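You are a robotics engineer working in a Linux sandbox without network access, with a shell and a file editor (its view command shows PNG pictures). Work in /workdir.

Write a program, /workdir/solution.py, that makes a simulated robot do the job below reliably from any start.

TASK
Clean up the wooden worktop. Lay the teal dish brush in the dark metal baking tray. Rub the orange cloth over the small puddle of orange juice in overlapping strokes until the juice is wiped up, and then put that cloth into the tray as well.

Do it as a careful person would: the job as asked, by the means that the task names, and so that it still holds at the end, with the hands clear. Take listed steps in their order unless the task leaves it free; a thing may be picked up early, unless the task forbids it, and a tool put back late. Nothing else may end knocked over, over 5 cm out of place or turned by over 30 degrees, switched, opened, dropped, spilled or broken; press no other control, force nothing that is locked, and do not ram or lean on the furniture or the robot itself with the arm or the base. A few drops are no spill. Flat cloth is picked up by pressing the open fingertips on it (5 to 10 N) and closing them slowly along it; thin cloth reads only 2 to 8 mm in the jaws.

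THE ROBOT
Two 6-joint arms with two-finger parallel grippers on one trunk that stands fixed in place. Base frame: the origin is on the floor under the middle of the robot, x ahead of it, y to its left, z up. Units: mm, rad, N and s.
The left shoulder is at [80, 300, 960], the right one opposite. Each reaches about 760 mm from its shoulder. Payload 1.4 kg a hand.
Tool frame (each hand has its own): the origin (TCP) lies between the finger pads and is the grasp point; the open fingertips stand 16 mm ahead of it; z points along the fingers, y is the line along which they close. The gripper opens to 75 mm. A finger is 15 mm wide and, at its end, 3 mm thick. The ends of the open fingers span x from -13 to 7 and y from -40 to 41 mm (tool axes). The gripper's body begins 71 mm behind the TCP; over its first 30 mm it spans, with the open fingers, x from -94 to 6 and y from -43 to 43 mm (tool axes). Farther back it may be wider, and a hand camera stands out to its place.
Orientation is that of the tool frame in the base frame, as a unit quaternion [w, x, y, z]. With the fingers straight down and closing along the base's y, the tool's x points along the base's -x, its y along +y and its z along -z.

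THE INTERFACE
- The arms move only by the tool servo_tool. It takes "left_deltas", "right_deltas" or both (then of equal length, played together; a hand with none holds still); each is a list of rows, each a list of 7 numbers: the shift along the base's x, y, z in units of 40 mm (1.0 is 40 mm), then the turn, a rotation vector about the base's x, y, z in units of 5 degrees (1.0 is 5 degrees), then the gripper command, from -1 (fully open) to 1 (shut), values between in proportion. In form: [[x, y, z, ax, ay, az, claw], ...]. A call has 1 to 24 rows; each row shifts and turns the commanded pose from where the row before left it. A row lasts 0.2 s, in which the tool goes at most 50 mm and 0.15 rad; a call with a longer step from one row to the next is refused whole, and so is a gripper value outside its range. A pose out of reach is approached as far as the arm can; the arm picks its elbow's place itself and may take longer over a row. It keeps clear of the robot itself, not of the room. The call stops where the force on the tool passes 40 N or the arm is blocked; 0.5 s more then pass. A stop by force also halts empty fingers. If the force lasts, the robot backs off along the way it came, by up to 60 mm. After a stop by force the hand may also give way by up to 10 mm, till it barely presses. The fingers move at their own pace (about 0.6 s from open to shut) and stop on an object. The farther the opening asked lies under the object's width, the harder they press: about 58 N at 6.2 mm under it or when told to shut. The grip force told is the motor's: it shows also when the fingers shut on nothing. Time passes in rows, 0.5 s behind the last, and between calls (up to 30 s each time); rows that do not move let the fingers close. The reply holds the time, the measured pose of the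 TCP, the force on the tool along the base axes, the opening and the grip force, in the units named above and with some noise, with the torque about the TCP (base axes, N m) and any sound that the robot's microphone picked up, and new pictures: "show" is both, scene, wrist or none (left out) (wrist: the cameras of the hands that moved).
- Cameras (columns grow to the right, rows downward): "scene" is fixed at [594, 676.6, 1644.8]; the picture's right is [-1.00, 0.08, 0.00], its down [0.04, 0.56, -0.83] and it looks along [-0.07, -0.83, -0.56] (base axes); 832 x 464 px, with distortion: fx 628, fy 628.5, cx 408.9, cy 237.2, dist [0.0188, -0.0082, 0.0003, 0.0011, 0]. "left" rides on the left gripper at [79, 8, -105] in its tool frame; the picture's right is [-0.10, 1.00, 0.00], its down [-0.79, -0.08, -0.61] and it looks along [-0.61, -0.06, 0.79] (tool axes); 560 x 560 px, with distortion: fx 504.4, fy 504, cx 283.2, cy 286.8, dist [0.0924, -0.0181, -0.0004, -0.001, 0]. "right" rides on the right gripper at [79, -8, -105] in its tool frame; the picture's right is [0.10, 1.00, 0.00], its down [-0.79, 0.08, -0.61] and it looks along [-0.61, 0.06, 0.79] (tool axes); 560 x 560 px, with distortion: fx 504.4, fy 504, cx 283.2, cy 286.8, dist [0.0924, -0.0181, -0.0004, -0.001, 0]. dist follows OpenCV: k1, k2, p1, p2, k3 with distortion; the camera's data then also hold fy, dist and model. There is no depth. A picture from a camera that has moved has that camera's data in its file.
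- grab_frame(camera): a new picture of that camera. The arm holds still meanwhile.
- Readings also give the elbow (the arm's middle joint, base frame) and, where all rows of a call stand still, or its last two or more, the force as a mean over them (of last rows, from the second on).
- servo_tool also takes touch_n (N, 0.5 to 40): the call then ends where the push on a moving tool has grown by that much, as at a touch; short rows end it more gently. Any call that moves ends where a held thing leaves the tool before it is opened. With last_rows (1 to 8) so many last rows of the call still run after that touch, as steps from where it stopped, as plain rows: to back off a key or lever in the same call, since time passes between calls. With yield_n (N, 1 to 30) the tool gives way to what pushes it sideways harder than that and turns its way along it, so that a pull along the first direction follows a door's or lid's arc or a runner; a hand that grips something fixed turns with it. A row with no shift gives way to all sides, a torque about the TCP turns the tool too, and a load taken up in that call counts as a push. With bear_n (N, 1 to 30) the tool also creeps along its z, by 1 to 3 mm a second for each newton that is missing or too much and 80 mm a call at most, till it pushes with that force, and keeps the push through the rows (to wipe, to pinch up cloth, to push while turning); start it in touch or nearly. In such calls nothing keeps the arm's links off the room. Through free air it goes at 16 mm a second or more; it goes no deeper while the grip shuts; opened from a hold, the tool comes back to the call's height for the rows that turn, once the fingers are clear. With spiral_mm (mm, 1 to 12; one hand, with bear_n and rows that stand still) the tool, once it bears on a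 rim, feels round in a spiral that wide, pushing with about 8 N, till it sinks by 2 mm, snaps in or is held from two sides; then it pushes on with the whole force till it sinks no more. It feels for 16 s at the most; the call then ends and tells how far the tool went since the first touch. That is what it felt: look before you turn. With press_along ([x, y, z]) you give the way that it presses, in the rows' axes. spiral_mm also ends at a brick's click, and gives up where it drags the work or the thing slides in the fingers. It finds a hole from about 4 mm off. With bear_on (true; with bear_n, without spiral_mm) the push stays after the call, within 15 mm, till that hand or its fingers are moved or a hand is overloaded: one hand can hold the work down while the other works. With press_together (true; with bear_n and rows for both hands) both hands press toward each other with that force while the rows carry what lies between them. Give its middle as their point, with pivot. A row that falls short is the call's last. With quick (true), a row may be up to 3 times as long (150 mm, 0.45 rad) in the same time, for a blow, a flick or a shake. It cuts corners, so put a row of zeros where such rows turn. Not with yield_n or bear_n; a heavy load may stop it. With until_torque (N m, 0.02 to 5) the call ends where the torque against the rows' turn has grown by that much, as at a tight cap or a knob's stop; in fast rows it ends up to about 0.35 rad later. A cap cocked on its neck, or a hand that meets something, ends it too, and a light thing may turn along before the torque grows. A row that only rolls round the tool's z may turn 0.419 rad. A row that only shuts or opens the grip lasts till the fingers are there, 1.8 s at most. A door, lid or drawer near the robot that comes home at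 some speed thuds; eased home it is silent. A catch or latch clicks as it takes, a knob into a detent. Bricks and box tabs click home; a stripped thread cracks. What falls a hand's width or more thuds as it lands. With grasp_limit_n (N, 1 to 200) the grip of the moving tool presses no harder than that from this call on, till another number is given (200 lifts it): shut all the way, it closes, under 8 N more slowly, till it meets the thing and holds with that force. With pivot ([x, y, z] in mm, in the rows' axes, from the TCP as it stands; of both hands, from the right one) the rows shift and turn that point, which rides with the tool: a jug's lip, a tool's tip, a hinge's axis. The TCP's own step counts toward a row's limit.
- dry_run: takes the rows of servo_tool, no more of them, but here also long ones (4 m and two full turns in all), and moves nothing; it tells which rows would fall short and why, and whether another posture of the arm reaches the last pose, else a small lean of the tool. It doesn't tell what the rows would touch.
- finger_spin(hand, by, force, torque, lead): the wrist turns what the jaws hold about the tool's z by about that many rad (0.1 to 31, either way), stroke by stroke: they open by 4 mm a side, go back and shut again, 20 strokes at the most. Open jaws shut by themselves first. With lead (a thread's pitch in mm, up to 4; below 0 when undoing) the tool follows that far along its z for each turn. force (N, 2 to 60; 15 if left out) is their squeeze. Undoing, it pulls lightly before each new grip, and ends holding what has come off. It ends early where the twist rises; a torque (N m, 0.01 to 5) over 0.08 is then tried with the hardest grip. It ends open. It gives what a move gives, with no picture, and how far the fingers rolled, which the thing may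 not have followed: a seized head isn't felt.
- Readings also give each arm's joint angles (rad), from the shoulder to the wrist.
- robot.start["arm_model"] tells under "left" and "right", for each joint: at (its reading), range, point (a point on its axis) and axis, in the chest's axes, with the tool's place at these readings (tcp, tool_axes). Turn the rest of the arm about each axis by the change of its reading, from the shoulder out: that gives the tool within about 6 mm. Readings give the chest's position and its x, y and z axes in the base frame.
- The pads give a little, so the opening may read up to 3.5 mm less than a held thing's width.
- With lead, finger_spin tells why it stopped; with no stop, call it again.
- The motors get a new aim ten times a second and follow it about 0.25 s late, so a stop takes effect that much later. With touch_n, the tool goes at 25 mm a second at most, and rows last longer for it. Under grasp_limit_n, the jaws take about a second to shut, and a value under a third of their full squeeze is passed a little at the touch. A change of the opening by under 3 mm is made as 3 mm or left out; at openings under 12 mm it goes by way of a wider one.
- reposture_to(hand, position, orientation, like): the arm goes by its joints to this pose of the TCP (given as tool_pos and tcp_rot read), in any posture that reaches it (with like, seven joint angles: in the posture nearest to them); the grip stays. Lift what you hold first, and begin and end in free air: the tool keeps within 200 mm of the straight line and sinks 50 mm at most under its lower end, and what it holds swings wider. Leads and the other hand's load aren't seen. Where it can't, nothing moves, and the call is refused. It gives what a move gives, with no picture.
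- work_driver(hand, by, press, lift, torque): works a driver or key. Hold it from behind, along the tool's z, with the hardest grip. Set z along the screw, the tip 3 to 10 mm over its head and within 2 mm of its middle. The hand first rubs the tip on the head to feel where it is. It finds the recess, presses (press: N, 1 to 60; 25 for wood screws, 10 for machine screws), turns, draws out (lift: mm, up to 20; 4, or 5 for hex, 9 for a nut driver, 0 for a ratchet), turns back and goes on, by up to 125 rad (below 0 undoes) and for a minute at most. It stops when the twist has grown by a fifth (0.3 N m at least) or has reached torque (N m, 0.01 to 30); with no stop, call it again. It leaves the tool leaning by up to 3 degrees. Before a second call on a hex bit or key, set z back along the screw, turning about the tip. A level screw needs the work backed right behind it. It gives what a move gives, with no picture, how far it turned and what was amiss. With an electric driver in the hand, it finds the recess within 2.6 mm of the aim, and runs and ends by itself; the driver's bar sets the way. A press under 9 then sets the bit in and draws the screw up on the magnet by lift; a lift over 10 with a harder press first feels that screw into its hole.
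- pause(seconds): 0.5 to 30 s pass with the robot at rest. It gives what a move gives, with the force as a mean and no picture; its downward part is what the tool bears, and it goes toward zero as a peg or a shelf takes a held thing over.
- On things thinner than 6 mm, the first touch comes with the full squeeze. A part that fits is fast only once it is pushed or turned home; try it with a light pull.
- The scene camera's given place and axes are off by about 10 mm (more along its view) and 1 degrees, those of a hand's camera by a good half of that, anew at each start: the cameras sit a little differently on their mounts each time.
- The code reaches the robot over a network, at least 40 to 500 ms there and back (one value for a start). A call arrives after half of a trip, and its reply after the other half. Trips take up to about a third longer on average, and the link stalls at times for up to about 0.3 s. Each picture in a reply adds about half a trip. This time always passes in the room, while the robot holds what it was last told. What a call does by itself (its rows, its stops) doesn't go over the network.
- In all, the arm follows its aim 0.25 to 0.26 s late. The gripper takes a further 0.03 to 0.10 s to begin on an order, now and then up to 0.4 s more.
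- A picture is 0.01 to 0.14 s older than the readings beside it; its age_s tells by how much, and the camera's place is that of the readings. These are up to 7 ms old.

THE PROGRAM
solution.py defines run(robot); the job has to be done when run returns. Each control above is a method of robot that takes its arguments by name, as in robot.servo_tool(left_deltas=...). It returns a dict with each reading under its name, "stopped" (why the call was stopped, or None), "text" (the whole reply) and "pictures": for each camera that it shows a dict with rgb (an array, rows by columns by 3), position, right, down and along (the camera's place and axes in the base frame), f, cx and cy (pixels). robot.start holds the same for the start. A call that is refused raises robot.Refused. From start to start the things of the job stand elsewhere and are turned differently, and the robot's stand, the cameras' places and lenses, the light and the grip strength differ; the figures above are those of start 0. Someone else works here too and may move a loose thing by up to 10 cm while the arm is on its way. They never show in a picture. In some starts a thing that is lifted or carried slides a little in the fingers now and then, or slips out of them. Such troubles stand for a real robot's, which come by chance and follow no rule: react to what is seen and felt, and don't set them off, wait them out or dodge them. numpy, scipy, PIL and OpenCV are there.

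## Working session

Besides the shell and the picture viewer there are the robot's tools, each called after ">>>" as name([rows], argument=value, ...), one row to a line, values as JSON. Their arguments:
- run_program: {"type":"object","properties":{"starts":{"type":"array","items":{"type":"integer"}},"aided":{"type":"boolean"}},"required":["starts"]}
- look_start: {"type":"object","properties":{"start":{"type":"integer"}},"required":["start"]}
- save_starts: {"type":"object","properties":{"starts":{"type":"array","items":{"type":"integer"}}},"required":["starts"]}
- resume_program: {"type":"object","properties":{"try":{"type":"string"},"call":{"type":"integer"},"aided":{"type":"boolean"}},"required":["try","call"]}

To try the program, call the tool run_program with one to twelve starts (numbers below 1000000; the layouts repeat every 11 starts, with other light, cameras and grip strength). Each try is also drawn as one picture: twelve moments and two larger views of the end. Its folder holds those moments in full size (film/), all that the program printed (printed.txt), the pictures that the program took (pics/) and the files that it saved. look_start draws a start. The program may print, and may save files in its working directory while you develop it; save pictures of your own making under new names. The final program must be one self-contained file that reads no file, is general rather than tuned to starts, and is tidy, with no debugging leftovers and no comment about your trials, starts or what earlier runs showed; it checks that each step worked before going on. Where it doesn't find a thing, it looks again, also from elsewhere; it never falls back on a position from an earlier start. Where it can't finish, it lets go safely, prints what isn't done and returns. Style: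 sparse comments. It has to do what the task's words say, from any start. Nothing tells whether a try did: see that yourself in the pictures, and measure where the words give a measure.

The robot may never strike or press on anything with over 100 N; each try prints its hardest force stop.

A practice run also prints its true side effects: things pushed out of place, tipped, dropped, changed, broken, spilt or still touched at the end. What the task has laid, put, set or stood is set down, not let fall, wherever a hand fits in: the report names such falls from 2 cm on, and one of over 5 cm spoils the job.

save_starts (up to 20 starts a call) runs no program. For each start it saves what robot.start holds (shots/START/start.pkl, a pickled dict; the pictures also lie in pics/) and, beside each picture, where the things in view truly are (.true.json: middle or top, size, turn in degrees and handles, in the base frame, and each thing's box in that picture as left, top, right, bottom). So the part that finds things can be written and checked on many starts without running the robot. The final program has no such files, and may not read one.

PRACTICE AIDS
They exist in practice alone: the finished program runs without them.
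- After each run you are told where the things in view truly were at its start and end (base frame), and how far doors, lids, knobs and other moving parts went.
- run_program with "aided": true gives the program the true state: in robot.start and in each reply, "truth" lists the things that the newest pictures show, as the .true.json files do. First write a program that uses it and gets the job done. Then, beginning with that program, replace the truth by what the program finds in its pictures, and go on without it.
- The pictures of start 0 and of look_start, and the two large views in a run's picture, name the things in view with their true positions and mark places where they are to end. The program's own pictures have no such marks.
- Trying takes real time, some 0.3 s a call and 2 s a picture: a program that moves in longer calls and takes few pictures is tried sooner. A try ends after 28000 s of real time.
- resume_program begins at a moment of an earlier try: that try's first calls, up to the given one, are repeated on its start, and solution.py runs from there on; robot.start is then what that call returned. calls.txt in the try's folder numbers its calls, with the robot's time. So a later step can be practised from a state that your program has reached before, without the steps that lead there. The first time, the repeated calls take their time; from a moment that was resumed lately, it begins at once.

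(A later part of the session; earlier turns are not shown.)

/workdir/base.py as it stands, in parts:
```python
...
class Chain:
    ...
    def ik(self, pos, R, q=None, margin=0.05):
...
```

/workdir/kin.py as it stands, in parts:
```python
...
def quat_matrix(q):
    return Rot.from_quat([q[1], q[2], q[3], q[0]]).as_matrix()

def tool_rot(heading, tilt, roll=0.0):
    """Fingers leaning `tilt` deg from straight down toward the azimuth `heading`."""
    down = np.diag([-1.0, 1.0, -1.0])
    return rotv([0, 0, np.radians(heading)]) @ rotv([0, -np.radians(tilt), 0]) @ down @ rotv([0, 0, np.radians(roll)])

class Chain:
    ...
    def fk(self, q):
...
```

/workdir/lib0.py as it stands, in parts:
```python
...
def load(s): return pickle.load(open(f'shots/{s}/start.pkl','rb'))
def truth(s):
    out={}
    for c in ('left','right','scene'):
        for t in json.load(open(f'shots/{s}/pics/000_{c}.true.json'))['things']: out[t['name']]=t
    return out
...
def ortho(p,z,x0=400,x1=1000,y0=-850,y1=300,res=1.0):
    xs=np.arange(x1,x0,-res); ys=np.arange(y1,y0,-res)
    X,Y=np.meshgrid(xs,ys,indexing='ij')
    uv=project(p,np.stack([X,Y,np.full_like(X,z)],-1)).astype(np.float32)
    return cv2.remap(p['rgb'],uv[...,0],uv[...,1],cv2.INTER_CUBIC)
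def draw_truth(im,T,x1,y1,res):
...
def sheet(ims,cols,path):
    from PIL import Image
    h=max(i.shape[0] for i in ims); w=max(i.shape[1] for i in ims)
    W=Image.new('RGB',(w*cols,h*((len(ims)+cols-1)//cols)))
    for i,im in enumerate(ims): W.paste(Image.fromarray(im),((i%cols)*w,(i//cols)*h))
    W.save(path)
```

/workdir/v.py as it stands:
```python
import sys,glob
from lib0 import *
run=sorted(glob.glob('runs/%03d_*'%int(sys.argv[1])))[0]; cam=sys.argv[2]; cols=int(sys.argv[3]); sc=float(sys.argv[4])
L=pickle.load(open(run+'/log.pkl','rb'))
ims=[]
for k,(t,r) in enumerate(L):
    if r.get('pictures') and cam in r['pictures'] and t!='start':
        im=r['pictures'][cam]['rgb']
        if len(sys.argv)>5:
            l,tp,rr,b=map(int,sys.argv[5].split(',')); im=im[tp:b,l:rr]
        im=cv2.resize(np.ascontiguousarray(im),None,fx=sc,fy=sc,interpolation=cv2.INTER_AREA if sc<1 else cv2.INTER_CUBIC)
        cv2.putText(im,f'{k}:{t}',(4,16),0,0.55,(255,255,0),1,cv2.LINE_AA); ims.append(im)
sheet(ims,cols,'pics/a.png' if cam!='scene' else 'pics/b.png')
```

View /workdir/pics/a.png

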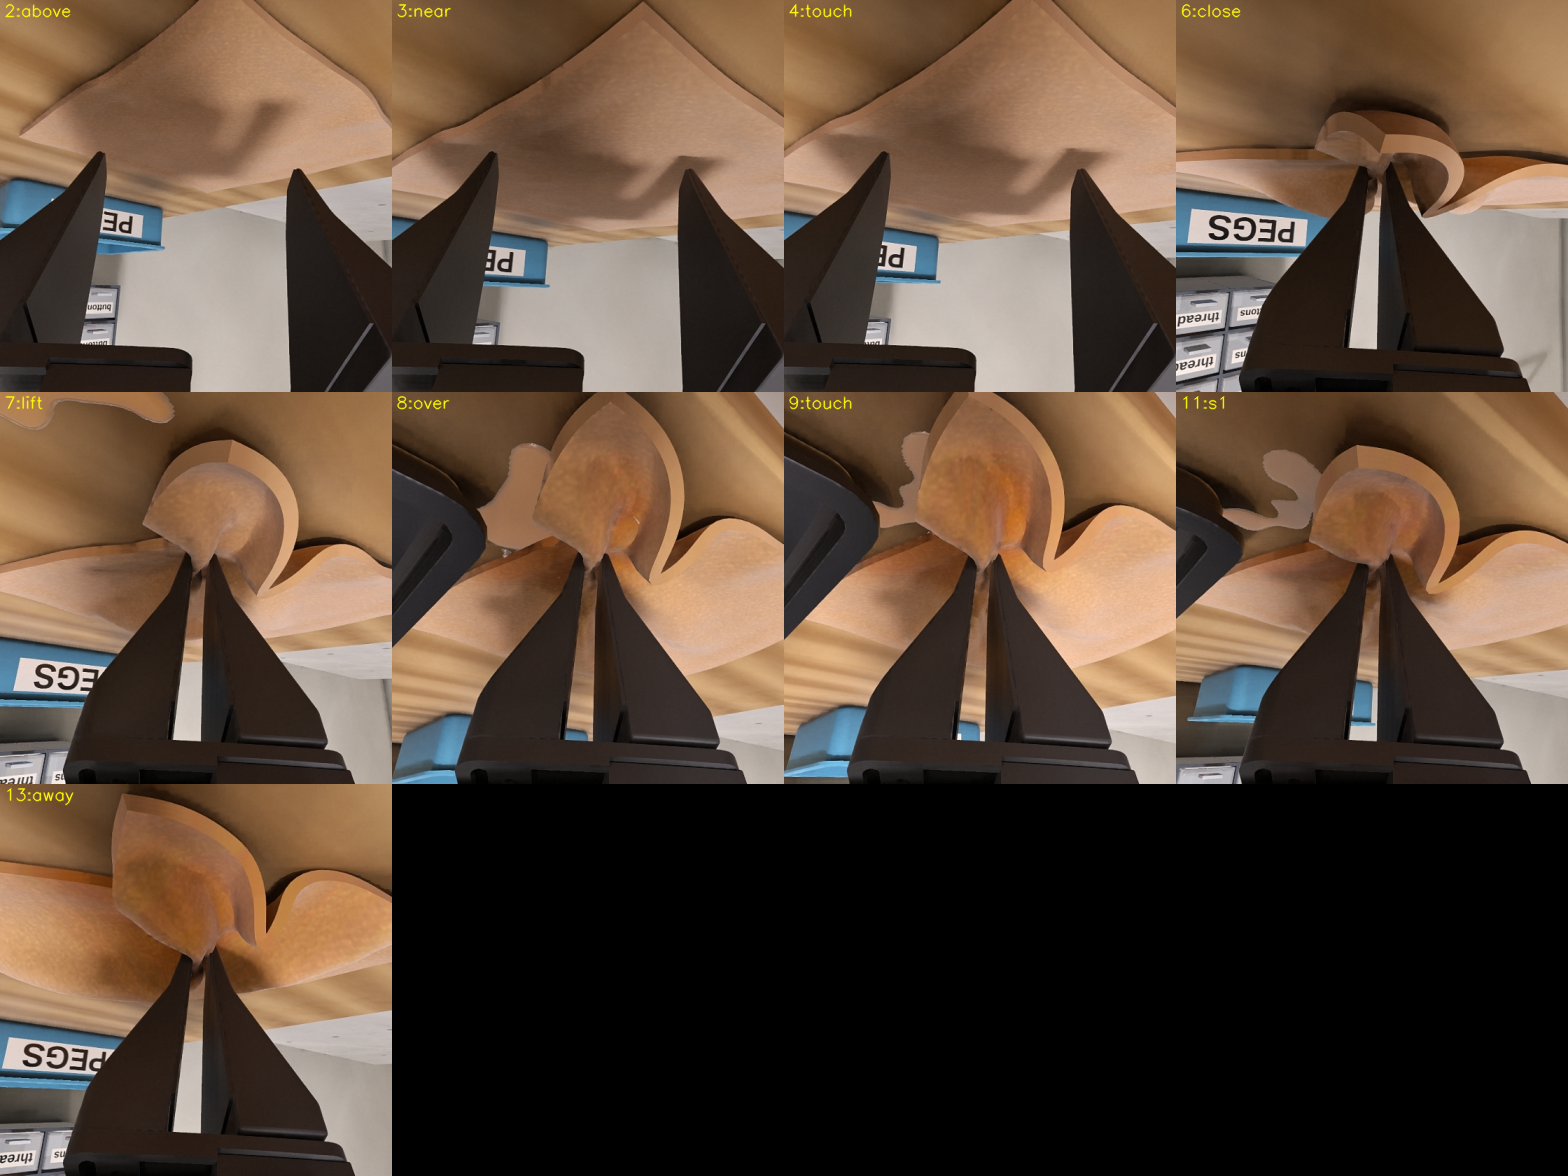

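View /workdir/pics/b.png

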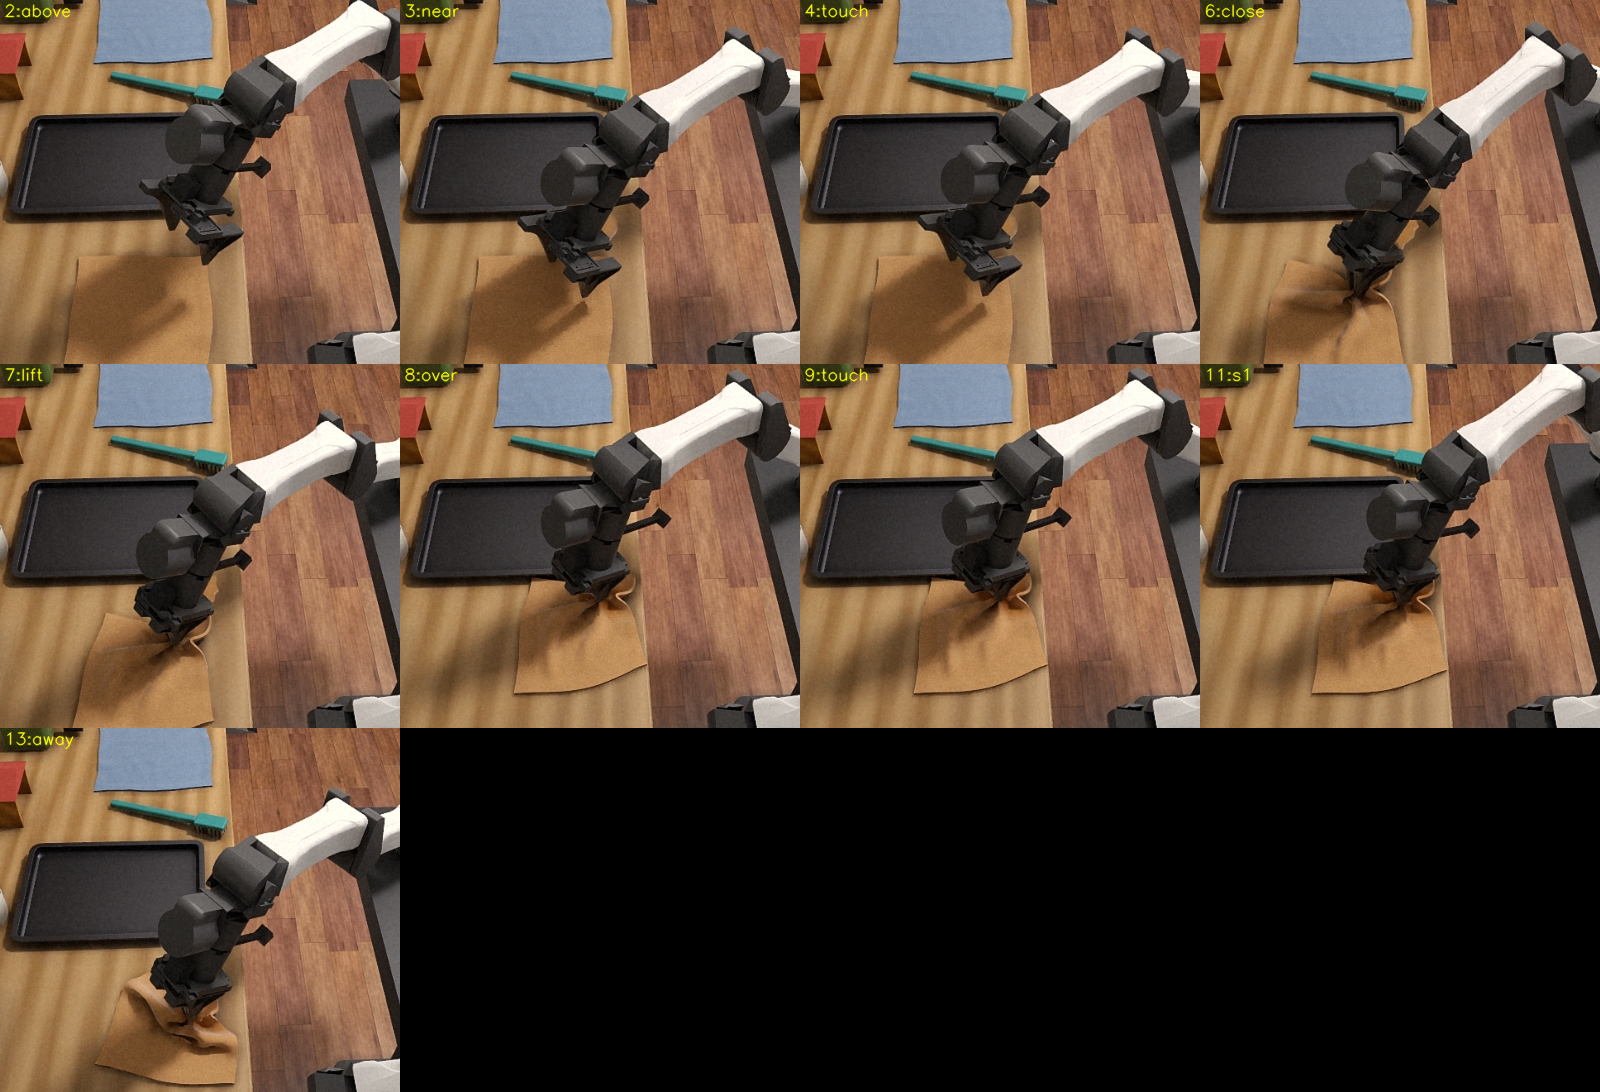

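```bash
cd /workdir; cat > fitk.py <<'E'
from kin import *; from lib0 import *
np.set_printoptions(precision=3,suppress=True,linewidth=200)
L=pickle.load(open('runs/003_start3/log.pkl','rb'))
st=L[0][1]; c=Chain(st,'right'); ty=-162; tx=635
p=st['right_tool_pos']
goals=[([p[0],p[1],1010],tool_rot(0,10)),None,None,([400,ty+130,1000],tool_rot(10,10)),([tx-150,ty+130,990],tool_rot(20,22)),([450,ty+50,1120],tool_rot(10,35,100)),([450,ty+200,1110],tool_rot(35,35,100)),([450,ty,1120],tool_rot(0,35,0)),([450,ty-100,1120],tool_rot(0,35,-100)),([420,ty-170,1000],tool_rot(0,10))]
cp=np.array(p); cR=quat_matrix(st['right_tcp_rot'])
for k,g in enumerate(goals):
    prev=L[k][1]; r=L[k+1][1]
    if g is not None:
        cp=cp+np.array(g[0])-prev['right_tool_pos']; cR=g[1]@quat_matrix(prev['right_tcp_rot']).T@cR
    q=np.array(r['right_joint angles'])[c.live]
    P,R,pts,axs=c.fk(q)
    J=np.hstack([np.cross(axs,P-pts)/1000,axs]).T
    tau=J.T@np.r_[r['right_contact_force'],r['right_ft_torque']]
    e=np.r_[(cp-r['right_tool_pos'])/1000,Rot.from_matrix(cR@quat_matrix(r['right_tcp_rot']).T).as_rotvec()]
    dq=np.linalg.solve(J,e)
    print(L[k+1][0],'fk err',P-r['right_tool_pos'],'e',e[:3]*1000,np.degrees(e[3:]),'\n    dq',dq,'tau',tau)
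E
python3 fitk.py
```

```text
up fk err [ 0.615 -0.041 -0.327] e [0.5 0.6 3.5] [ 0.362 -0.939 -0.198] 
    dq [-0.002 -0.012 -0.003 -0.001 -0.006  0.002] tau [ 0.242  0.52   0.834  0.159 -0.107  0.013]
zero fk err [0.034 0.004 0.038] e [0.5 0.4 3.4] [ 0.372 -0.939 -0.312] 
    dq [-0.003 -0.012 -0.003 -0.002 -0.006  0.003] tau [ 0.114  0.387  0.315 -0.147 -0.039 -0.029]
zero fk err [-0.066  0.004 -0.062] e [0.4 0.4 3.3] [ 0.372 -0.939 -0.312] 
    dq [-0.003 -0.012 -0.002 -0.002 -0.006  0.003] tau [-0.059  0.065  0.157 -0.01   0.083 -0.006]
A fk err [ 0.473 -0.174  0.181] e [-0.6  0.3 -3.4] [-0.678  0.447 -0.205] 
    dq [ 0.003  0.013 -0.008  0.009  0.006  0.006] tau [-0.022  1.212  2.775  2.796  0.016 -0.296]
A2 fk err [-0.022 -0.035 -0.822] e [ 2.  -1.1 -2. ] [-0.191 -0.051 -0.057] 
    dq [-0.003  0.006 -0.002 -0.003  0.002 -0.003] tau [ 0.024  1.756  2.647  2.729 -0.056 -0.04 ]
B fk err [ 0.213  0.178 -0.178] e [-1.5 -3.3 -0.1] [-0.109  0.171 -0.753] 
    dq [-0.003 -0.008  0.007  0.005  0.006  0.008] tau [ 0.112 -0.927 -1.857 -1.333 -0.12   0.209]
B2 fk err [ 0.095  0.413 -0.029] e [-0.3  1.8 -4.1] [-0.123  0.681  0.371] 
    dq [ 0.001  0.01  -0.003  0.004 -0.008 -0.002] tau [ 0.24   1.792  3.421  2.934  0.07  -0.541]
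C fk err [ 0.164  0.009 -0.549] e [ 1.2 -2.8  3.3] [-0.153 -0.958 -0.357] 
    dq [-0.003 -0.01   0.006 -0.011  0.009 -0.002] tau [-0.153  0.684  0.909  0.598  0.035  0.024]
D fk err [-0.033  0.518  0.42 ] e [-0.3 -0.9  1.8] [ 0.457 -0.524  0.123] 
    dq [-0.006 -0.01   0.007 -0.008 -0.009 -0.004] tau [ 0.065  0.361  0.664  0.374 -0.095  0.179]
E fk err [ 0.197 -0.324 -0.074] e [-1.   0.4 -3.3] [ 0.365  0.432 -0.29 ] 
    dq [-0.002  0.002  0.011 -0.004 -0.005  0.004] tau [ 0.246  0.638  1.571  1.097 -0.093 -0.039]
```

```bash
cd /workdir; cat kin.py > base.py; cat >> base.py <<'E'

import pickle, atexit
LOG=[]
def dump(): pickle.dump(LOG, open('log.pkl','wb'))
class Arm:
    def __init__(s, robot, hand):
        s.robot, s.hand, s.r, s.grip = robot, hand, robot.start, -1.0
        s.chain = Chain(robot.start, hand)
        s.sync(); LOG.append(('start',robot.start))
    def sync(s): s.cp, s.cR = s.pos, s.rot
    @property
    def pos(s): return np.array(s.r[s.hand+'_tool_pos'])
    @property
    def rot(s): return quat_matrix(s.r[s.hand+'_tcp_rot'])
    def log(s,tag):
        r=s.r; h=s.hand; LOG.append((tag,r))
        print(tag, r['clock'], s.pos, 'lag',np.round(s.pos-s.cp,1), np.round(np.degrees(Rot.from_matrix(s.cR.T@s.rot).as_rotvec()),1), 'tilt %.1f'%np.degrees(np.arccos(-s.rot[2,2])), 'F',r[h+'_contact_force'], 'w',r[h+'_width'], r[h+'_grip_force'], (r['stopped'] or '')[:60], flush=True)
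    def rows(s, rows, tag='', **kw):
        kw.setdefault('show','none')
        s.r = s.robot.servo_tool(**{s.hand+'_deltas': [[float(v) for v in r] for r in rows]}, **kw)
        if tag: s.log(tag)
    def path(s, tag, pts, step=35, turn=0.13, show='none', **kw):
        rows=[]
        for pos,R in pts:
            d = np.array(pos,float)-s.cp
            w = np.zeros(3) if R is None else Rot.from_matrix(R@s.cR.T).as_rotvec()
            n = max(1, int(np.ceil(max(np.linalg.norm(d)/step, np.linalg.norm(w)/turn))))
            rows+=[list(d/n/40)+list(np.degrees(w)/n/5)+[s.grip]]*n
            s.cp=np.array(pos,float); s.cR=s.cR if R is None else R
        for i in range(0,len(rows),24):
            s.rows(rows[i:i+24], show=show if i+24>=len(rows) else 'none', **kw)
        s.log(tag)
    def go(s, tag, pos, R=None, **kw): s.path(tag,[(pos,R)],**kw)
    def press(s,pos,R,F):
        q,_=s.chain.ik(np.array(pos,float),R)
        P,_,pts,axs=s.chain.fk(q)
        tau=np.cross(axs,P-pts)@np.array(F)/1000
        p,Rr,_,_=s.chain.fk(q+tau/np.array([150,150,150,15,15,15.]))
        return p,Rr
sh=np.array([60,-300.])
def head(p): return np.degrees(np.arctan2(p[1]-sh[1],p[0]-sh[0]))
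def run(robot):
    try: job(robot)
    finally: dump()
def cloth(a): print([t for t in a.r['truth'] if 'orange' in t['name'] or 'tray' in t['name']])
E
cat base.py > solution.py; cat >> solution.py <<'E'
def job(robot):
    a=Arm(robot,'right')
    T={t['name']:t for t in robot.start['truth']}
    tx,ty,_=T['baking tray']['centre']
    cx,cy,_=T['orange face cloth']['centre']
    p=a.pos
    a.go('up',[p[0],p[1],1010],tool_rot(0,10))
    P=np.array([cx-50,cy-50,950.])
    R=tool_rot(head(P),39)
    a.go('above',P-60*R[:,2],R)
    a.go('near',P+[0,0,8],R)
    for dz in (3,-2,-7,-12): a.go('d',P+[0,0,dz],R)
    for f in (2,4,6,8):
        a.go('f%d'%f,*a.press(P+[0,0,-3],R,[0,0,-f]),step=8)
    a.rows([[0,0,0,0,0,0,g] for g in np.linspace(-0.7,1,6)]+[[0,0,0,0,0,0,1]]*2,tag='close',show='both')
    a.grip=1
    a.go('lift',P+[0,0,15],R,step=15,show='both')
    Q=np.array([tx-145,ty+130,945.])
    R2=tool_rot(head(Q),22)
    a.go('over',Q+[0,45,20],R2,step=20)
    for dz in (3,-2,-7,-12): a.go('d',Q+[0,45,dz],R2)
    for k,dy in enumerate((30,15,0,-12)):
        for dx in (45,-45):
            a.go('s',*a.press(Q+[dx,dy,-3],R2,[np.sign(dx)*1.5,0,-3]),step=15,show='both' if dx<0 else 'none')
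    a.go('lift',Q+[0,0,20],R2,step=15)
    a.go('away',Q+[-10,70,90],tool_rot(head(Q),35),step=20,show='both')
    a.go('high',Q+[20,40,230],tool_rot(head(Q),60),step=25,show='both'); cloth(a)
    G=np.array([min(tx-10,655),ty+15,1170.])
    a.go('overtray',G,tool_rot(head(G),70),step=20,show='both'); cloth(a)
    a.go('low1',G+[0,0,-90],tool_rot(head(G),57),step=15,show='both'); cloth(a)
    a.go('low2',G+[-10,0,-160],tool_rot(head(G),45),step=15,show='both'); cloth(a)
    a.go('low3',G+[-20,0,-205],tool_rot(head(G),38),step=15,show='both'); cloth(a)
    a.grip=0
    a.rows([[0,0,0,0,0,0,0]]*2,tag='open',show='both')
    a.go('out',G+[-70,0,-130],tool_rot(head(G),38),step=15,show='both'); cloth(a)
    a.grip=-1
    a.go('look',[Q[0]-20,Q[1]-5,990],tool_rot(head(Q),22),show='both')
E
```

```text
(no output)
```

>>> run_program(starts=[3], aided=true)

```text
start 3: the program ran to its end; ended at 65 s after 36 calls; force stops 0; side effects: none; picture: runs/005_start3/film.png
truly, at the start (base frame, mm): dish brush middle [546.0, -343.0, 930.0], turned 159.0 degrees; baking tray middle [635.0, -162.0, 930.0], turned -180.0 degrees; orange face cloth middle [578.0, 122.0, 923.0], its own corners [[677.0, 18.0, 923.0], [683.0, 216.0, 923.0], [484.0, 222.0, 923.0], [478.0, 25.0, 923.0]], 100% lying open; blue flannel middle [578.0, -548.0, 923.0], its own corners [[709.0, -665.0, 924.0], [697.0, -426.0, 923.0], [455.0, -436.0, 923.0], [467.0, -675.0, 925.0]], 100% lying open; right laundry cupboard door middle [459.0, -449.0, 511.0], turned to 0.0 degrees (shut 0.0, open 100.0)
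truly, at the end (base frame, mm): dish brush middle [546.0, -343.0, 930.0], turned 159.0 degrees; baking tray middle [635.0, -162.0, 930.0], turned -180.0 degrees; orange face cloth middle [637.0, -117.0, 940.0], its own corners [[628.0, -141.0, 926.0], [722.0, -155.0, 927.0], [615.0, -19.0, 923.0], [561.0, -154.0, 945.0]], 45% lying open; red peg jaw middle [821.0, 105.0, 929.0], turned to -0.0 degrees (shut 0.0, open 15.0); red clothes peg middle [829.0, 106.0, 929.0], turned -93.0 degrees; laundry liquid bottle middle [850.0, -120.0, 1010.0], turned -90.0 degrees; second yellow peg jaw middle [840.0, 105.0, 929.0], turned to -0.0 degrees (shut 0.0, open 15.0); yellow clothes peg middle [847.0, 106.0, 929.0], turned -89.0 degrees; laundry liquid bottle lid middle [850.0, -120.0, 1095.0], turned -90.0 degrees; second green peg jaw middle [858.0, 105.0, 929.0], turned to -0.0 degrees (shut 0.0, open 15.0); yellow peg jaw middle [821.0, 193.0, 929.0], turned to -0.0 degrees (shut 0.0, open 15.0); green clothes peg middle [866.0, 106.0, 929.0], turned -88.0 degrees; yellow clothes peg middle [828.0, 194.0, 929.0], turned -88.0 degrees; second blue peg jaw middle [877.0, 105.0, 929.0], turned to -0.0 degrees (shut 0.0, open 15.0); green peg jaw middle [840.0, 193.0, 929.0], turned to -0.0 degrees (shut 0.0, open 15.0); blue clothes peg middle [884.0, 106.0, 929.0], turned -88.0 degrees
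truly, parts that move: right laundry cupboard door turns from 0 (shut) to 100 (open) degrees: 0 at the start, 0 to 0 on the way, 0 at the end; red peg jaw turns from 0 (shut) to 15 (open) degrees: -0 at the start, -0 to -0 on the way, -0 at the end; second yellow peg jaw turns from 0 (shut) to 15 (open) degrees: -0 at the start, -0 to -0 on the way, -0 at the end; yellow peg jaw turns from 0 (shut) to 15 (open) degrees: -0 at the start, -0 to -0 on the way, -0 at the end; second green peg jaw turns from 0 (shut) to 15 (open) degrees: -0 at the start, -0 to -0 on the way, -0 at the end; green peg jaw turns from 0 (shut) to 15 (open) degrees: -0 at the start, -0 to -0 on the way, -0 at the end; second blue peg jaw turns from 0 (shut) to 15 (open) degrees: -0 at the start, -0 to -0 on the way, -0 at the end; blue peg jaw turns from 0 (shut) to 15 (open) degrees: -0 at the start, -0 to -0 on the way, -0 at the end
 9.6 24.5  7.3] [-2.3 -7.5 -2.9] tilt 64.5 F [1.5, 0.8, 3.3] w 4.2 53.8 
[{'name': 'baking tray', 'centre': [635.0, -162.0, 930.0], 'size': [300.0, 200.0, 20.0], 'yaw': -180.0, 'tilt': 0, 'foot_top_z': [920.0, 940.0]}, {'name': 'orange face cloth', 'centre': [656.0, -119.0, 1009.0], 'corners': [[635.0, -53.0, 953.0], [632.0, -193.0, 998.0], [700.0, -148.0, 927.0], [688.0, -45.0, 961.0]], 'top_z': 1088.0, 'own_corners': [[642.0, -145.0, 961.0], [700.0, -148.0, 927.0], [629.0, -68.0, 941.0], [600.0, -156.0, 1045.0]], 'lies_open': 0.25}]
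low2 56.5 [ 625.  -124.6 1012.5] lag [10.  22.4  2.5] [-1.8 -7.  -3.2] tilt 52.0 F [-6.6, -1.4, -1.4] w 4.2 54.2 
[{'name': 'baking tray', 'centre': [635.0, -162.0, 930.0], 'size': [300.0, 200.0, 20.0], 'yaw': -180.0, 'tilt': 0, 'foot_top_z': [920.0, 940.0]}, {'name': 'orange face cloth', 'centre': [641.0, -114.0, 954.0], 'corners': [[613.0, -20.0, 923.0], [606.0, -184.0, 928.0], [727.0, -152.0, 927.0], [679.0, -41.0, 931.0]], 'top_z': 1011.0, 'own_corners': [[632.0, -143.0, 927.0], [727.0, -152.0, 927.0], [613.0, -20.0, 923.0], [585.0, -165.0, 984.0]], 'lies_open': 0.43}]
low3 58.3 [ 618.7 -127.   972.3] lag [13.7 20.   7.3] [-1.6 -7.9 -3.3] tilt 45.9 F [0.1, 0.3, 0.5] w 4.2 54.5 
[{'name': 'baking tray', 'centre': [635.0, -162.0, 930.0], 'size': [300.0, 200.0, 20.0], 'yaw': -180.0, 'tilt': 0, 'foot_top_z': [920.0, 940.0]}, {'name': 'orange face cloth', 'centre': [638.0, -115.0, 940.0], 'corners': [[614.0, -20.0, 923.0], [603.0, -183.0, 929.0], [724.0, -153.0, 927.0], [671.0, -36.0, 929.0]], 'top_z': 970.0, 'own_corners': [[630.0, -142.0, 926.0], [724.0, -153.0, 927.0], [614.0, -20.0, 923.0], [576.0, -160.0, 941.0]], 'lies_open': 0.44}]
open 60.7 [ 620.  -125.6  973.7] lag [15.  21.4  8.7] [-1.6 -8.4 -4.2] tilt 46.4 F [0.0, 0.0, 0.0] w 37.2 0.0 
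out 63.1 [ 569.3 -126.4 1027.8] lag [ 14.3  20.6 -12.2] [-1.3 -5.4 -2.6] tilt 43.4 F [1.9, -1.0, -2.0] w 37.2 0.0 
[{'name': 'baking tray', 'centre': [635.0, -162.0, 930.0], 'size': [300.0, 200.0, 20.0], 'yaw': -180.0, 'tilt': 0, 'foot_top_z': [920.0, 940.0]}, {'name': 'orange face cloth', 'centre': [637.0, -117.0, 940.0], 'corners': [[561.0, -154.0, 945.0], [722.0, -155.0, 927.0], [692.0, -54.0, 942.0], [615.0, -19.0, 923.0]], 'top_z': 968.0, 'own_corners': [[628.0, -141.0, 926.0], [722.0, -155.0, 927.0], [615.0, -19.0, 923.0], [561.0, -154.0, 945.0]], 'lies_open': 0.45}]
look 65.0 [481.8 -18.3 992.6] lag [11.8 18.7  2.6] [-1.  -6.9 -1.8] tilt 28.9 F [-11.8, -7.9, -5.7] w 75.0 0.1
```

```bash
cd /workdir; grep -v '^\[' runs/005_start3/printed.txt | cut -c1-170 | head -32; python3 v.py 5 right 5 0.55; python3 v.py 5 scene 5 0.9 180,100,520,464
```

```text
up 1.5 [ 306.1 -300.2 1007.1] lag [-1.  -0.1 -2.9] [ 0.1  0.4 -0.2] tilt 9.6 F [0.9, 0.8, -1.7] w 75.0 0.1 
above 4.6 [497.9  46.  999.9] lag [-0.5 -2.5  3.3] [ 0.2 -0.5  0.6] tilt 39.5 F [-10.1, -9.2, -5.4] w 75.0 0.1 
near 5.7 [528.6  70.9 963.6] lag [ 0.6 -1.1  5.6] [ 0.2 -0.7  0.3] tilt 39.7 F [-10.8, -8.5, -3.7] w 75.0 0.0 
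d 6.7 [528.2  70.4 955.2] lag [ 0.2 -1.6  2.2] [ 0.2 -0.   0.3] tilt 39.0 F [3.5, 3.2, 2.3] w 75.0 0.1 
d 7.6 [530.   71.6 951.2] lag [ 2.  -0.4  3.2] [ 0.3 -0.4  0.3] tilt 39.4 F [4.6, 4.0, 3.5] w 75.0 0.0 
d 8.5 [531.6  73.2 950.4] lag [3.6 1.2 7.4] [ 0.2 -1.2  0.2] tilt 40.2 F [7.6, 4.7, 5.2] w 75.0 0.0 
d 9.4 [533.3  74.2 950.3] lag [ 5.3  2.2 12.3] [ 0.3 -2.   0.2] tilt 41.0 F [8.4, 6.1, 5.9] w 75.0 0.0 
f2 10.4 [529.1  70.7 950.6] lag [ 4.5  1.4 11.6] [ 0.1 -2.  -0. ] tilt 39.4 F [3.6, 2.7, 2.2] w 75.0 0.0 
f4 11.5 [528.6  70.5 949. ] lag [ 7.6  4.  17.8] [ 0.3 -3.3 -0. ] tilt 39.1 F [3.5, 2.1, 4.8] w 75.0 0.1 
f6 12.7 [527.8  70.4 949.1] lag [10.4  6.8 25.6] [ 0.2 -4.6 -0.1] tilt 38.8 F [6.4, 4.7, 6.6] w 75.0 0.1 
f8 13.8 [527.4  69.9 947.8] lag [13.7  9.3 31.8] [ 0.3 -6.3 -0.1] tilt 38.8 F [-9.0, -7.9, 1.2] w 75.0 0.1 
close 18.4 [527.7  69.2 947.7] lag [14.   8.6 31.7] [ 0.5 -6.1 -0. ] tilt 38.7 F [0.0, -0.7, 4.0] w 4.3 54.0 
lift 20.1 [528.9  70.6 965.1] lag [ 0.9 -1.4  0.1] [ 0.4  0.  -0.1] tilt 39.0 F [7.3, 5.6, 2.3] w 4.3 53.9 
over 21.7 [500.7  36.3 965.6] lag [10.7 23.3  0.6] [-1.6 -6.6 -2.9] tilt 28.6 F [-3.9, -2.4, 0.7] w 4.3 54.3 
d 22.6 [500.1  36.  945.8] lag [10.1 23.  -2.2] [-1.5 -5.8 -3. ] tilt 27.9 F [10.7, 8.9, 4.7] w 4.3 53.8 
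d 23.6 [502.7  37.8 947.6] lag [12.7 24.8  4.6] [-1.6 -7.2 -3. ] tilt 29.2 F [4.7, 5.4, 5.7] w 4.3 53.9 
d 24.5 [502.5  37.8 947.5] lag [12.5 24.8  9.5] [-1.6 -7.6 -3. ] tilt 29.6 F [5.6, 5.7, 6.2] w 4.3 54.6 
d 25.4 [502.4  37.8 947.1] lag [12.4 24.8 14.1] [-1.7 -8.1 -3. ] tilt 30.1 F [5.6, 5.3, 7.2] w 4.3 54.0 
s 27.8 [506.6  35.2 940.2] lag [ 24.8  74.  102.5] [ -7.7 -22.8  -3.2] tilt 28.0 F [-11.6, -1.8, 20.1] w 4.2 54.4 
s 30.2 [466.6  26.  947.1] lag [30.6 30.9 13. ] [ -1.5 -11.5  -2.1] tilt 30.9 F [7.1, 4.7, 4.3] w 4.3 54.1 
s 32.5 [493.   15.9 941.2] lag [ 1.5 62.  82.4] [ -8.5 -16.   -3.2] tilt 24.2 F [-12.6, -2.4, 17.1] w 4.2 54.0 
s 34.7 [465.4  10.7 947. ] lag [29.6 30.7 12.9] [ -2.1 -11.2  -2.3] tilt 30.6 F [8.2, 4.6, 5.6] w 4.3 54.2 
s 37.0 [510.6  -2.  943.4] lag [ 3.9 49.1 58.8] [ -5.6 -13.2  -3. ] tilt 25.0 F [-12.2, -3.3, 10.9] w 4.3 53.4 
s 39.0 [465.   -5.8 946.8] lag [29.3 29.1 12.5] [ -1.7 -11.1  -2.7] tilt 30.4 F [7.9, 5.1, 5.0] w 4.3 54.3 
s 41.3 [533.1 -16.8 944. ] lag [ 7.5 35.4 32. ] [ -3.3 -10.6  -2.7] tilt 28.0 F [-11.8, -5.2, 4.0] w 4.3 53.7 
s 43.5 [463.3 -19.6 946.4] lag [27.7 27.3 12. ] [ -1.4 -10.5  -2.6] tilt 29.9 F [6.4, 3.5, 4.5] w 4.3 53.7 
lift 45.4 [499.1  -9.7 966.7] lag [ 9.1 22.3  1.7] [-1.8 -6.6 -2.3] tilt 28.6 F [-10.1, -6.0, -4.6] w 4.3 53.7 
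away 47.2 [ 490.3   58.8 1032.6] lag [10.3 20.8 -2.4] [-2.1 -6.1 -2.5] tilt 41.1 F [-8.9, -6.9, -4.2] w 4.3 54.2 
high 49.3 [ 520.5   30.8 1161.4] lag [ 10.5  22.8 -13.6] [-1.7 -4.7 -2.1] tilt 64.6 F [-1.9, -1.0, -3.1] w 4.3 54.0 
overtray 52.3 [ 632.2 -123.2 1165.9] lag [ 7.2 23.8 -4.1] [-2.5 -5.7 -2.6] tilt 75.7 F [-11.3, -2.6, -5.7] w 4.2 53.8 
low1 54.6 [ 634.6 -122.5 1087.3] lag [ 9.6 24.5  7.3] [-2.3 -7.5 -2.9] tilt 64.5 F [1.5, 0.8, 3.3] w 4.2 53.8 
low2 56.5 [ 625.  -124.6 1012.5] lag [10.  22.4  2.5] [-1.8 -7.  -3.2] tilt 52.0 F [-6.6, -1.4, -1.4] w 4.2 54.2 
```

View /workdir/pics/a.png

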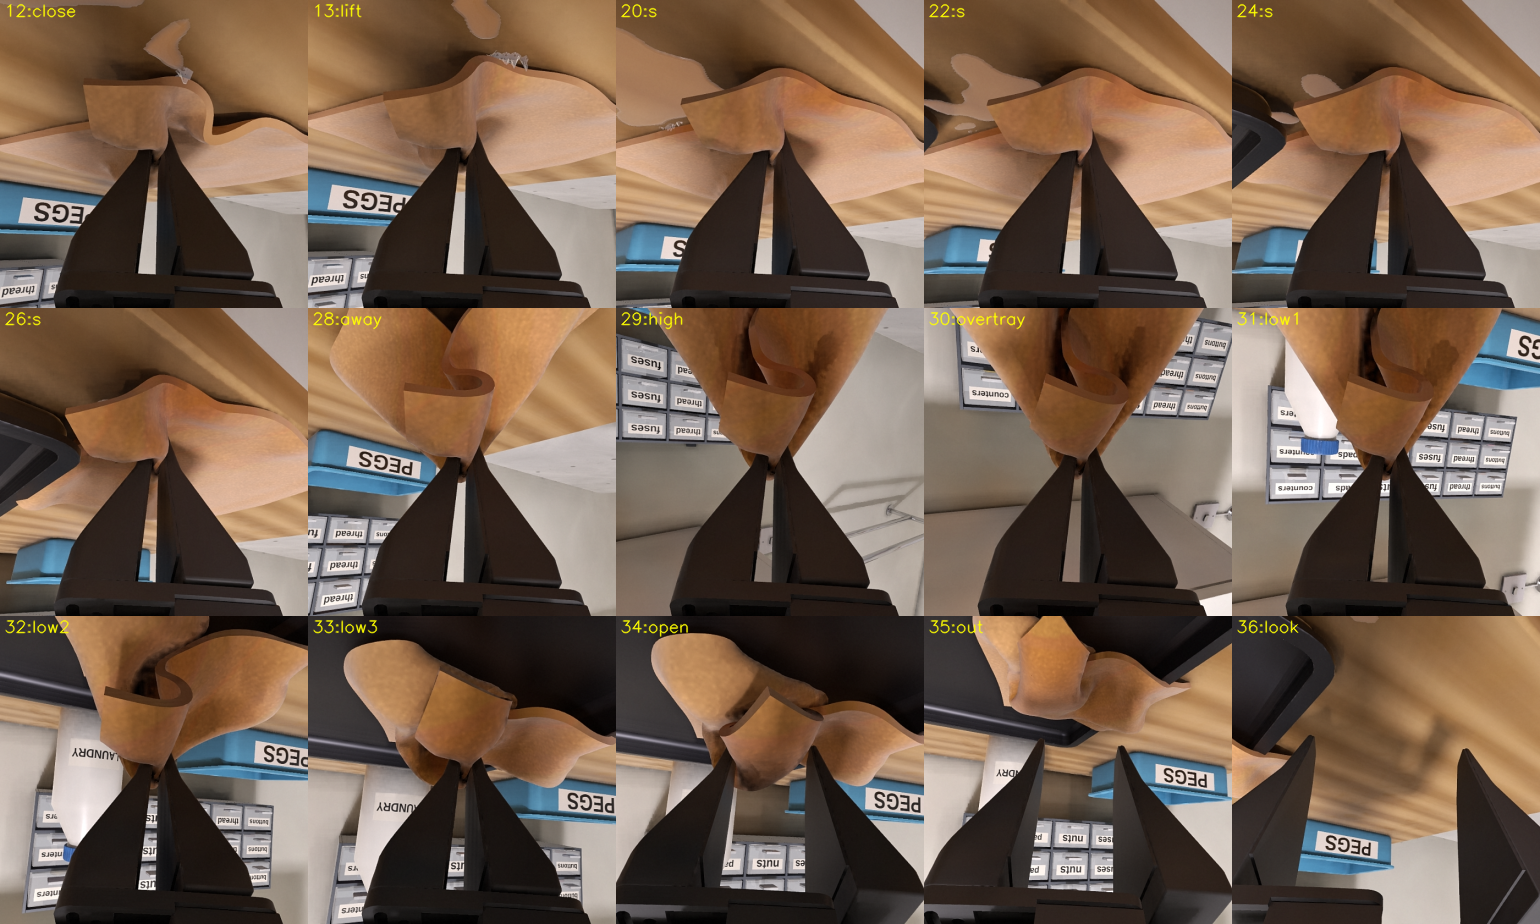

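View /workdir/pics/b.png

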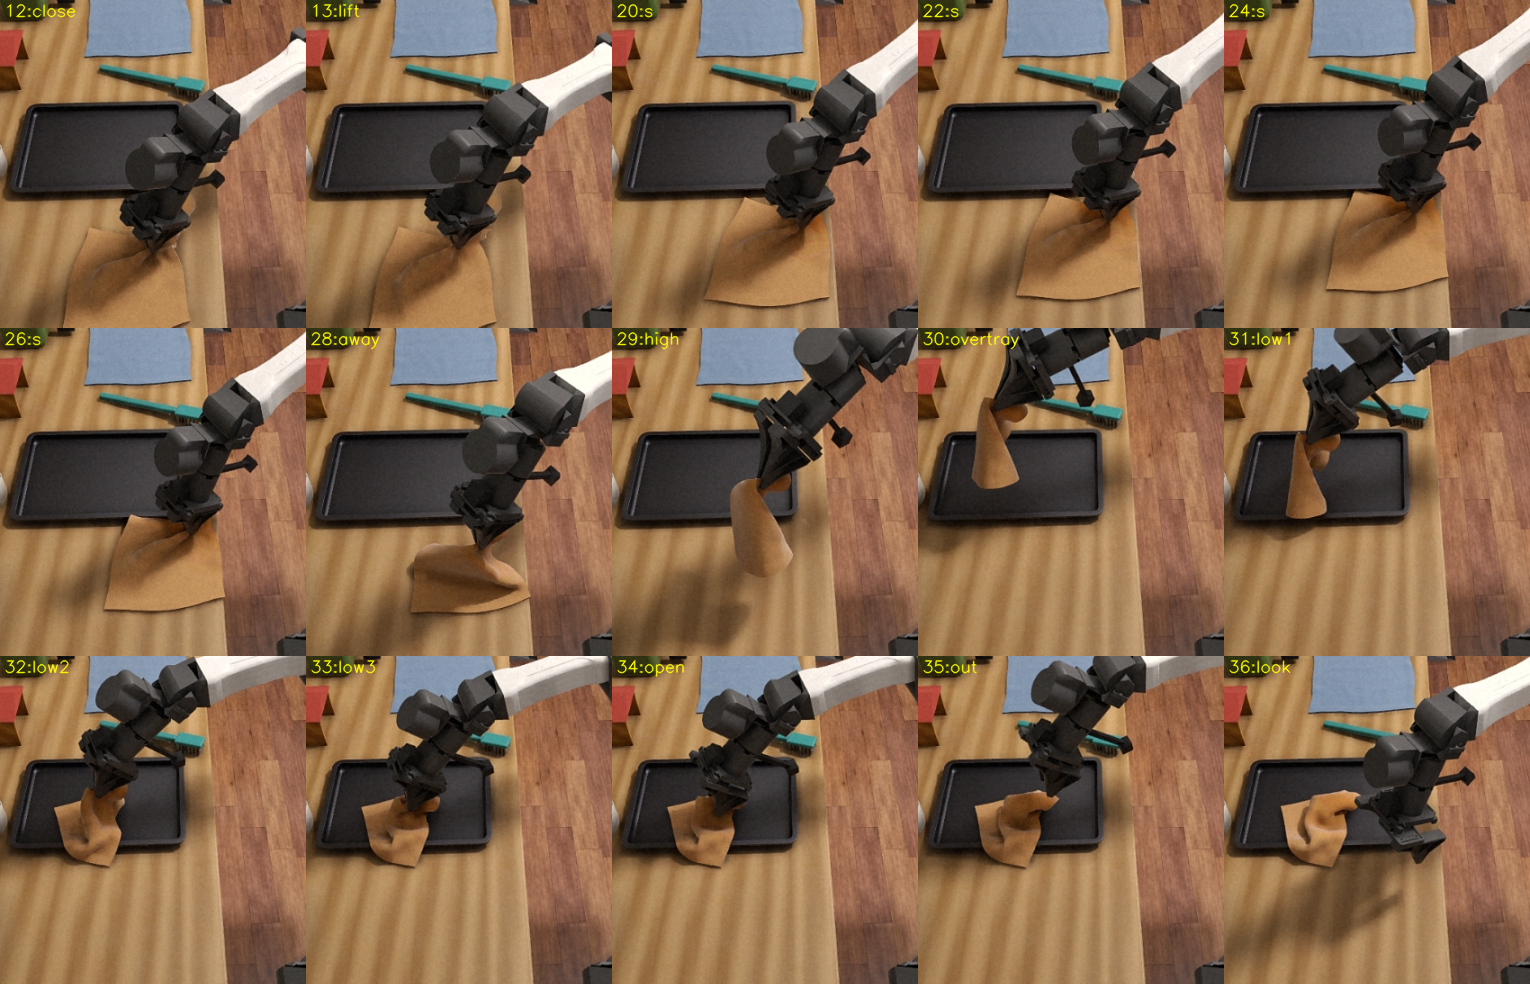

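```bash
cd /workdir; python3 -c "
from lib0 import *
L=pickle.load(open('runs/005_start3/log.pkl','rb'))
for k in (13,14,19): print(L[k][0],[l for l in L[k][1]['text'].split('\n') if not l.startswith(('left','chest','truth'))][:14], L[k][1]['stopped'])
L4=pickle.load(open('runs/004_start3/log.pkl','rb'))
ims=[]
for r in (L4[2][1],L4[7][1],L[12][1],L[13][1],L[20][1],L[22][1]):
    o=ortho(r['pictures']['right'],922,420,570,-80,100,0.4)
    ims.append(draw_truth(o,list(truth(3).values()),570,100,0.4))
sheet(ims,3,'pics/a.png')
"
```

```text
lift ['clock: 20.1', 'right_tool_pos: [528.9, 70.6, 965.1]', 'right_tcp_rot: [0.316, -0.31, 0.89, 0.107]', 'right_contact_force: [7.3, 5.6, 2.3]', 'right_ft_torque: [-0.01, 0.09, -0.07]', 'right_width: 4.3', 'right_grip_force: 53.9', 'right_joint angles: [0.67, 0.976, 0.0, 0.55, 0.935, 1.578, -0.002]', 'right_elbow: [246.9, -152.1, 1107.9]', "right joints allow a turn about the tool's z of: [2.094, -2.094]"] None
over ['clock: 21.7', 'right_tool_pos: [500.7, 36.3, 965.6]', 'right_tcp_rot: [0.235, -0.293, 0.924, 0.076]', 'right_contact_force: [-3.9, -2.4, 0.7]', 'right_ft_torque: [0.03, -0.04, 0.12]', 'right_width: 4.3', 'right_grip_force: 54.3', 'right_joint angles: [0.654, 1.058, 0.0, 0.311, 1.272, 1.587, 0.035]', 'right_elbow: [258.1, -148.0, 1090.1]', "right hand out of reach, approached as far as the arm can: row 3 (row 3: the arm can't take that pose from this posture; short by 7.0 mm and 0.035 rad)", "right joints allow a turn about the tool's z of: [0.349, -0.524]"] None
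s ['clock: 27.8', 'right_tool_pos: [506.6, 35.2, 940.2]', 'right_tcp_rot: [0.208, -0.297, 0.924, 0.123]', 'right_contact_force: [-11.6, -1.8, 20.1]', 'right_ft_torque: [-0.14, 0.07, -0.11]', 'right_width: 4.2', 'right_grip_force: 54.4', 'right_joint angles: [0.609, 1.045, 0.0, 0.442, 1.178, 1.461, 0.014]', 'right_elbow: [264.1, -157.8, 1092.9]', "right joints allow a turn about the tool's z of: [2.094, -2.094]"] None
```

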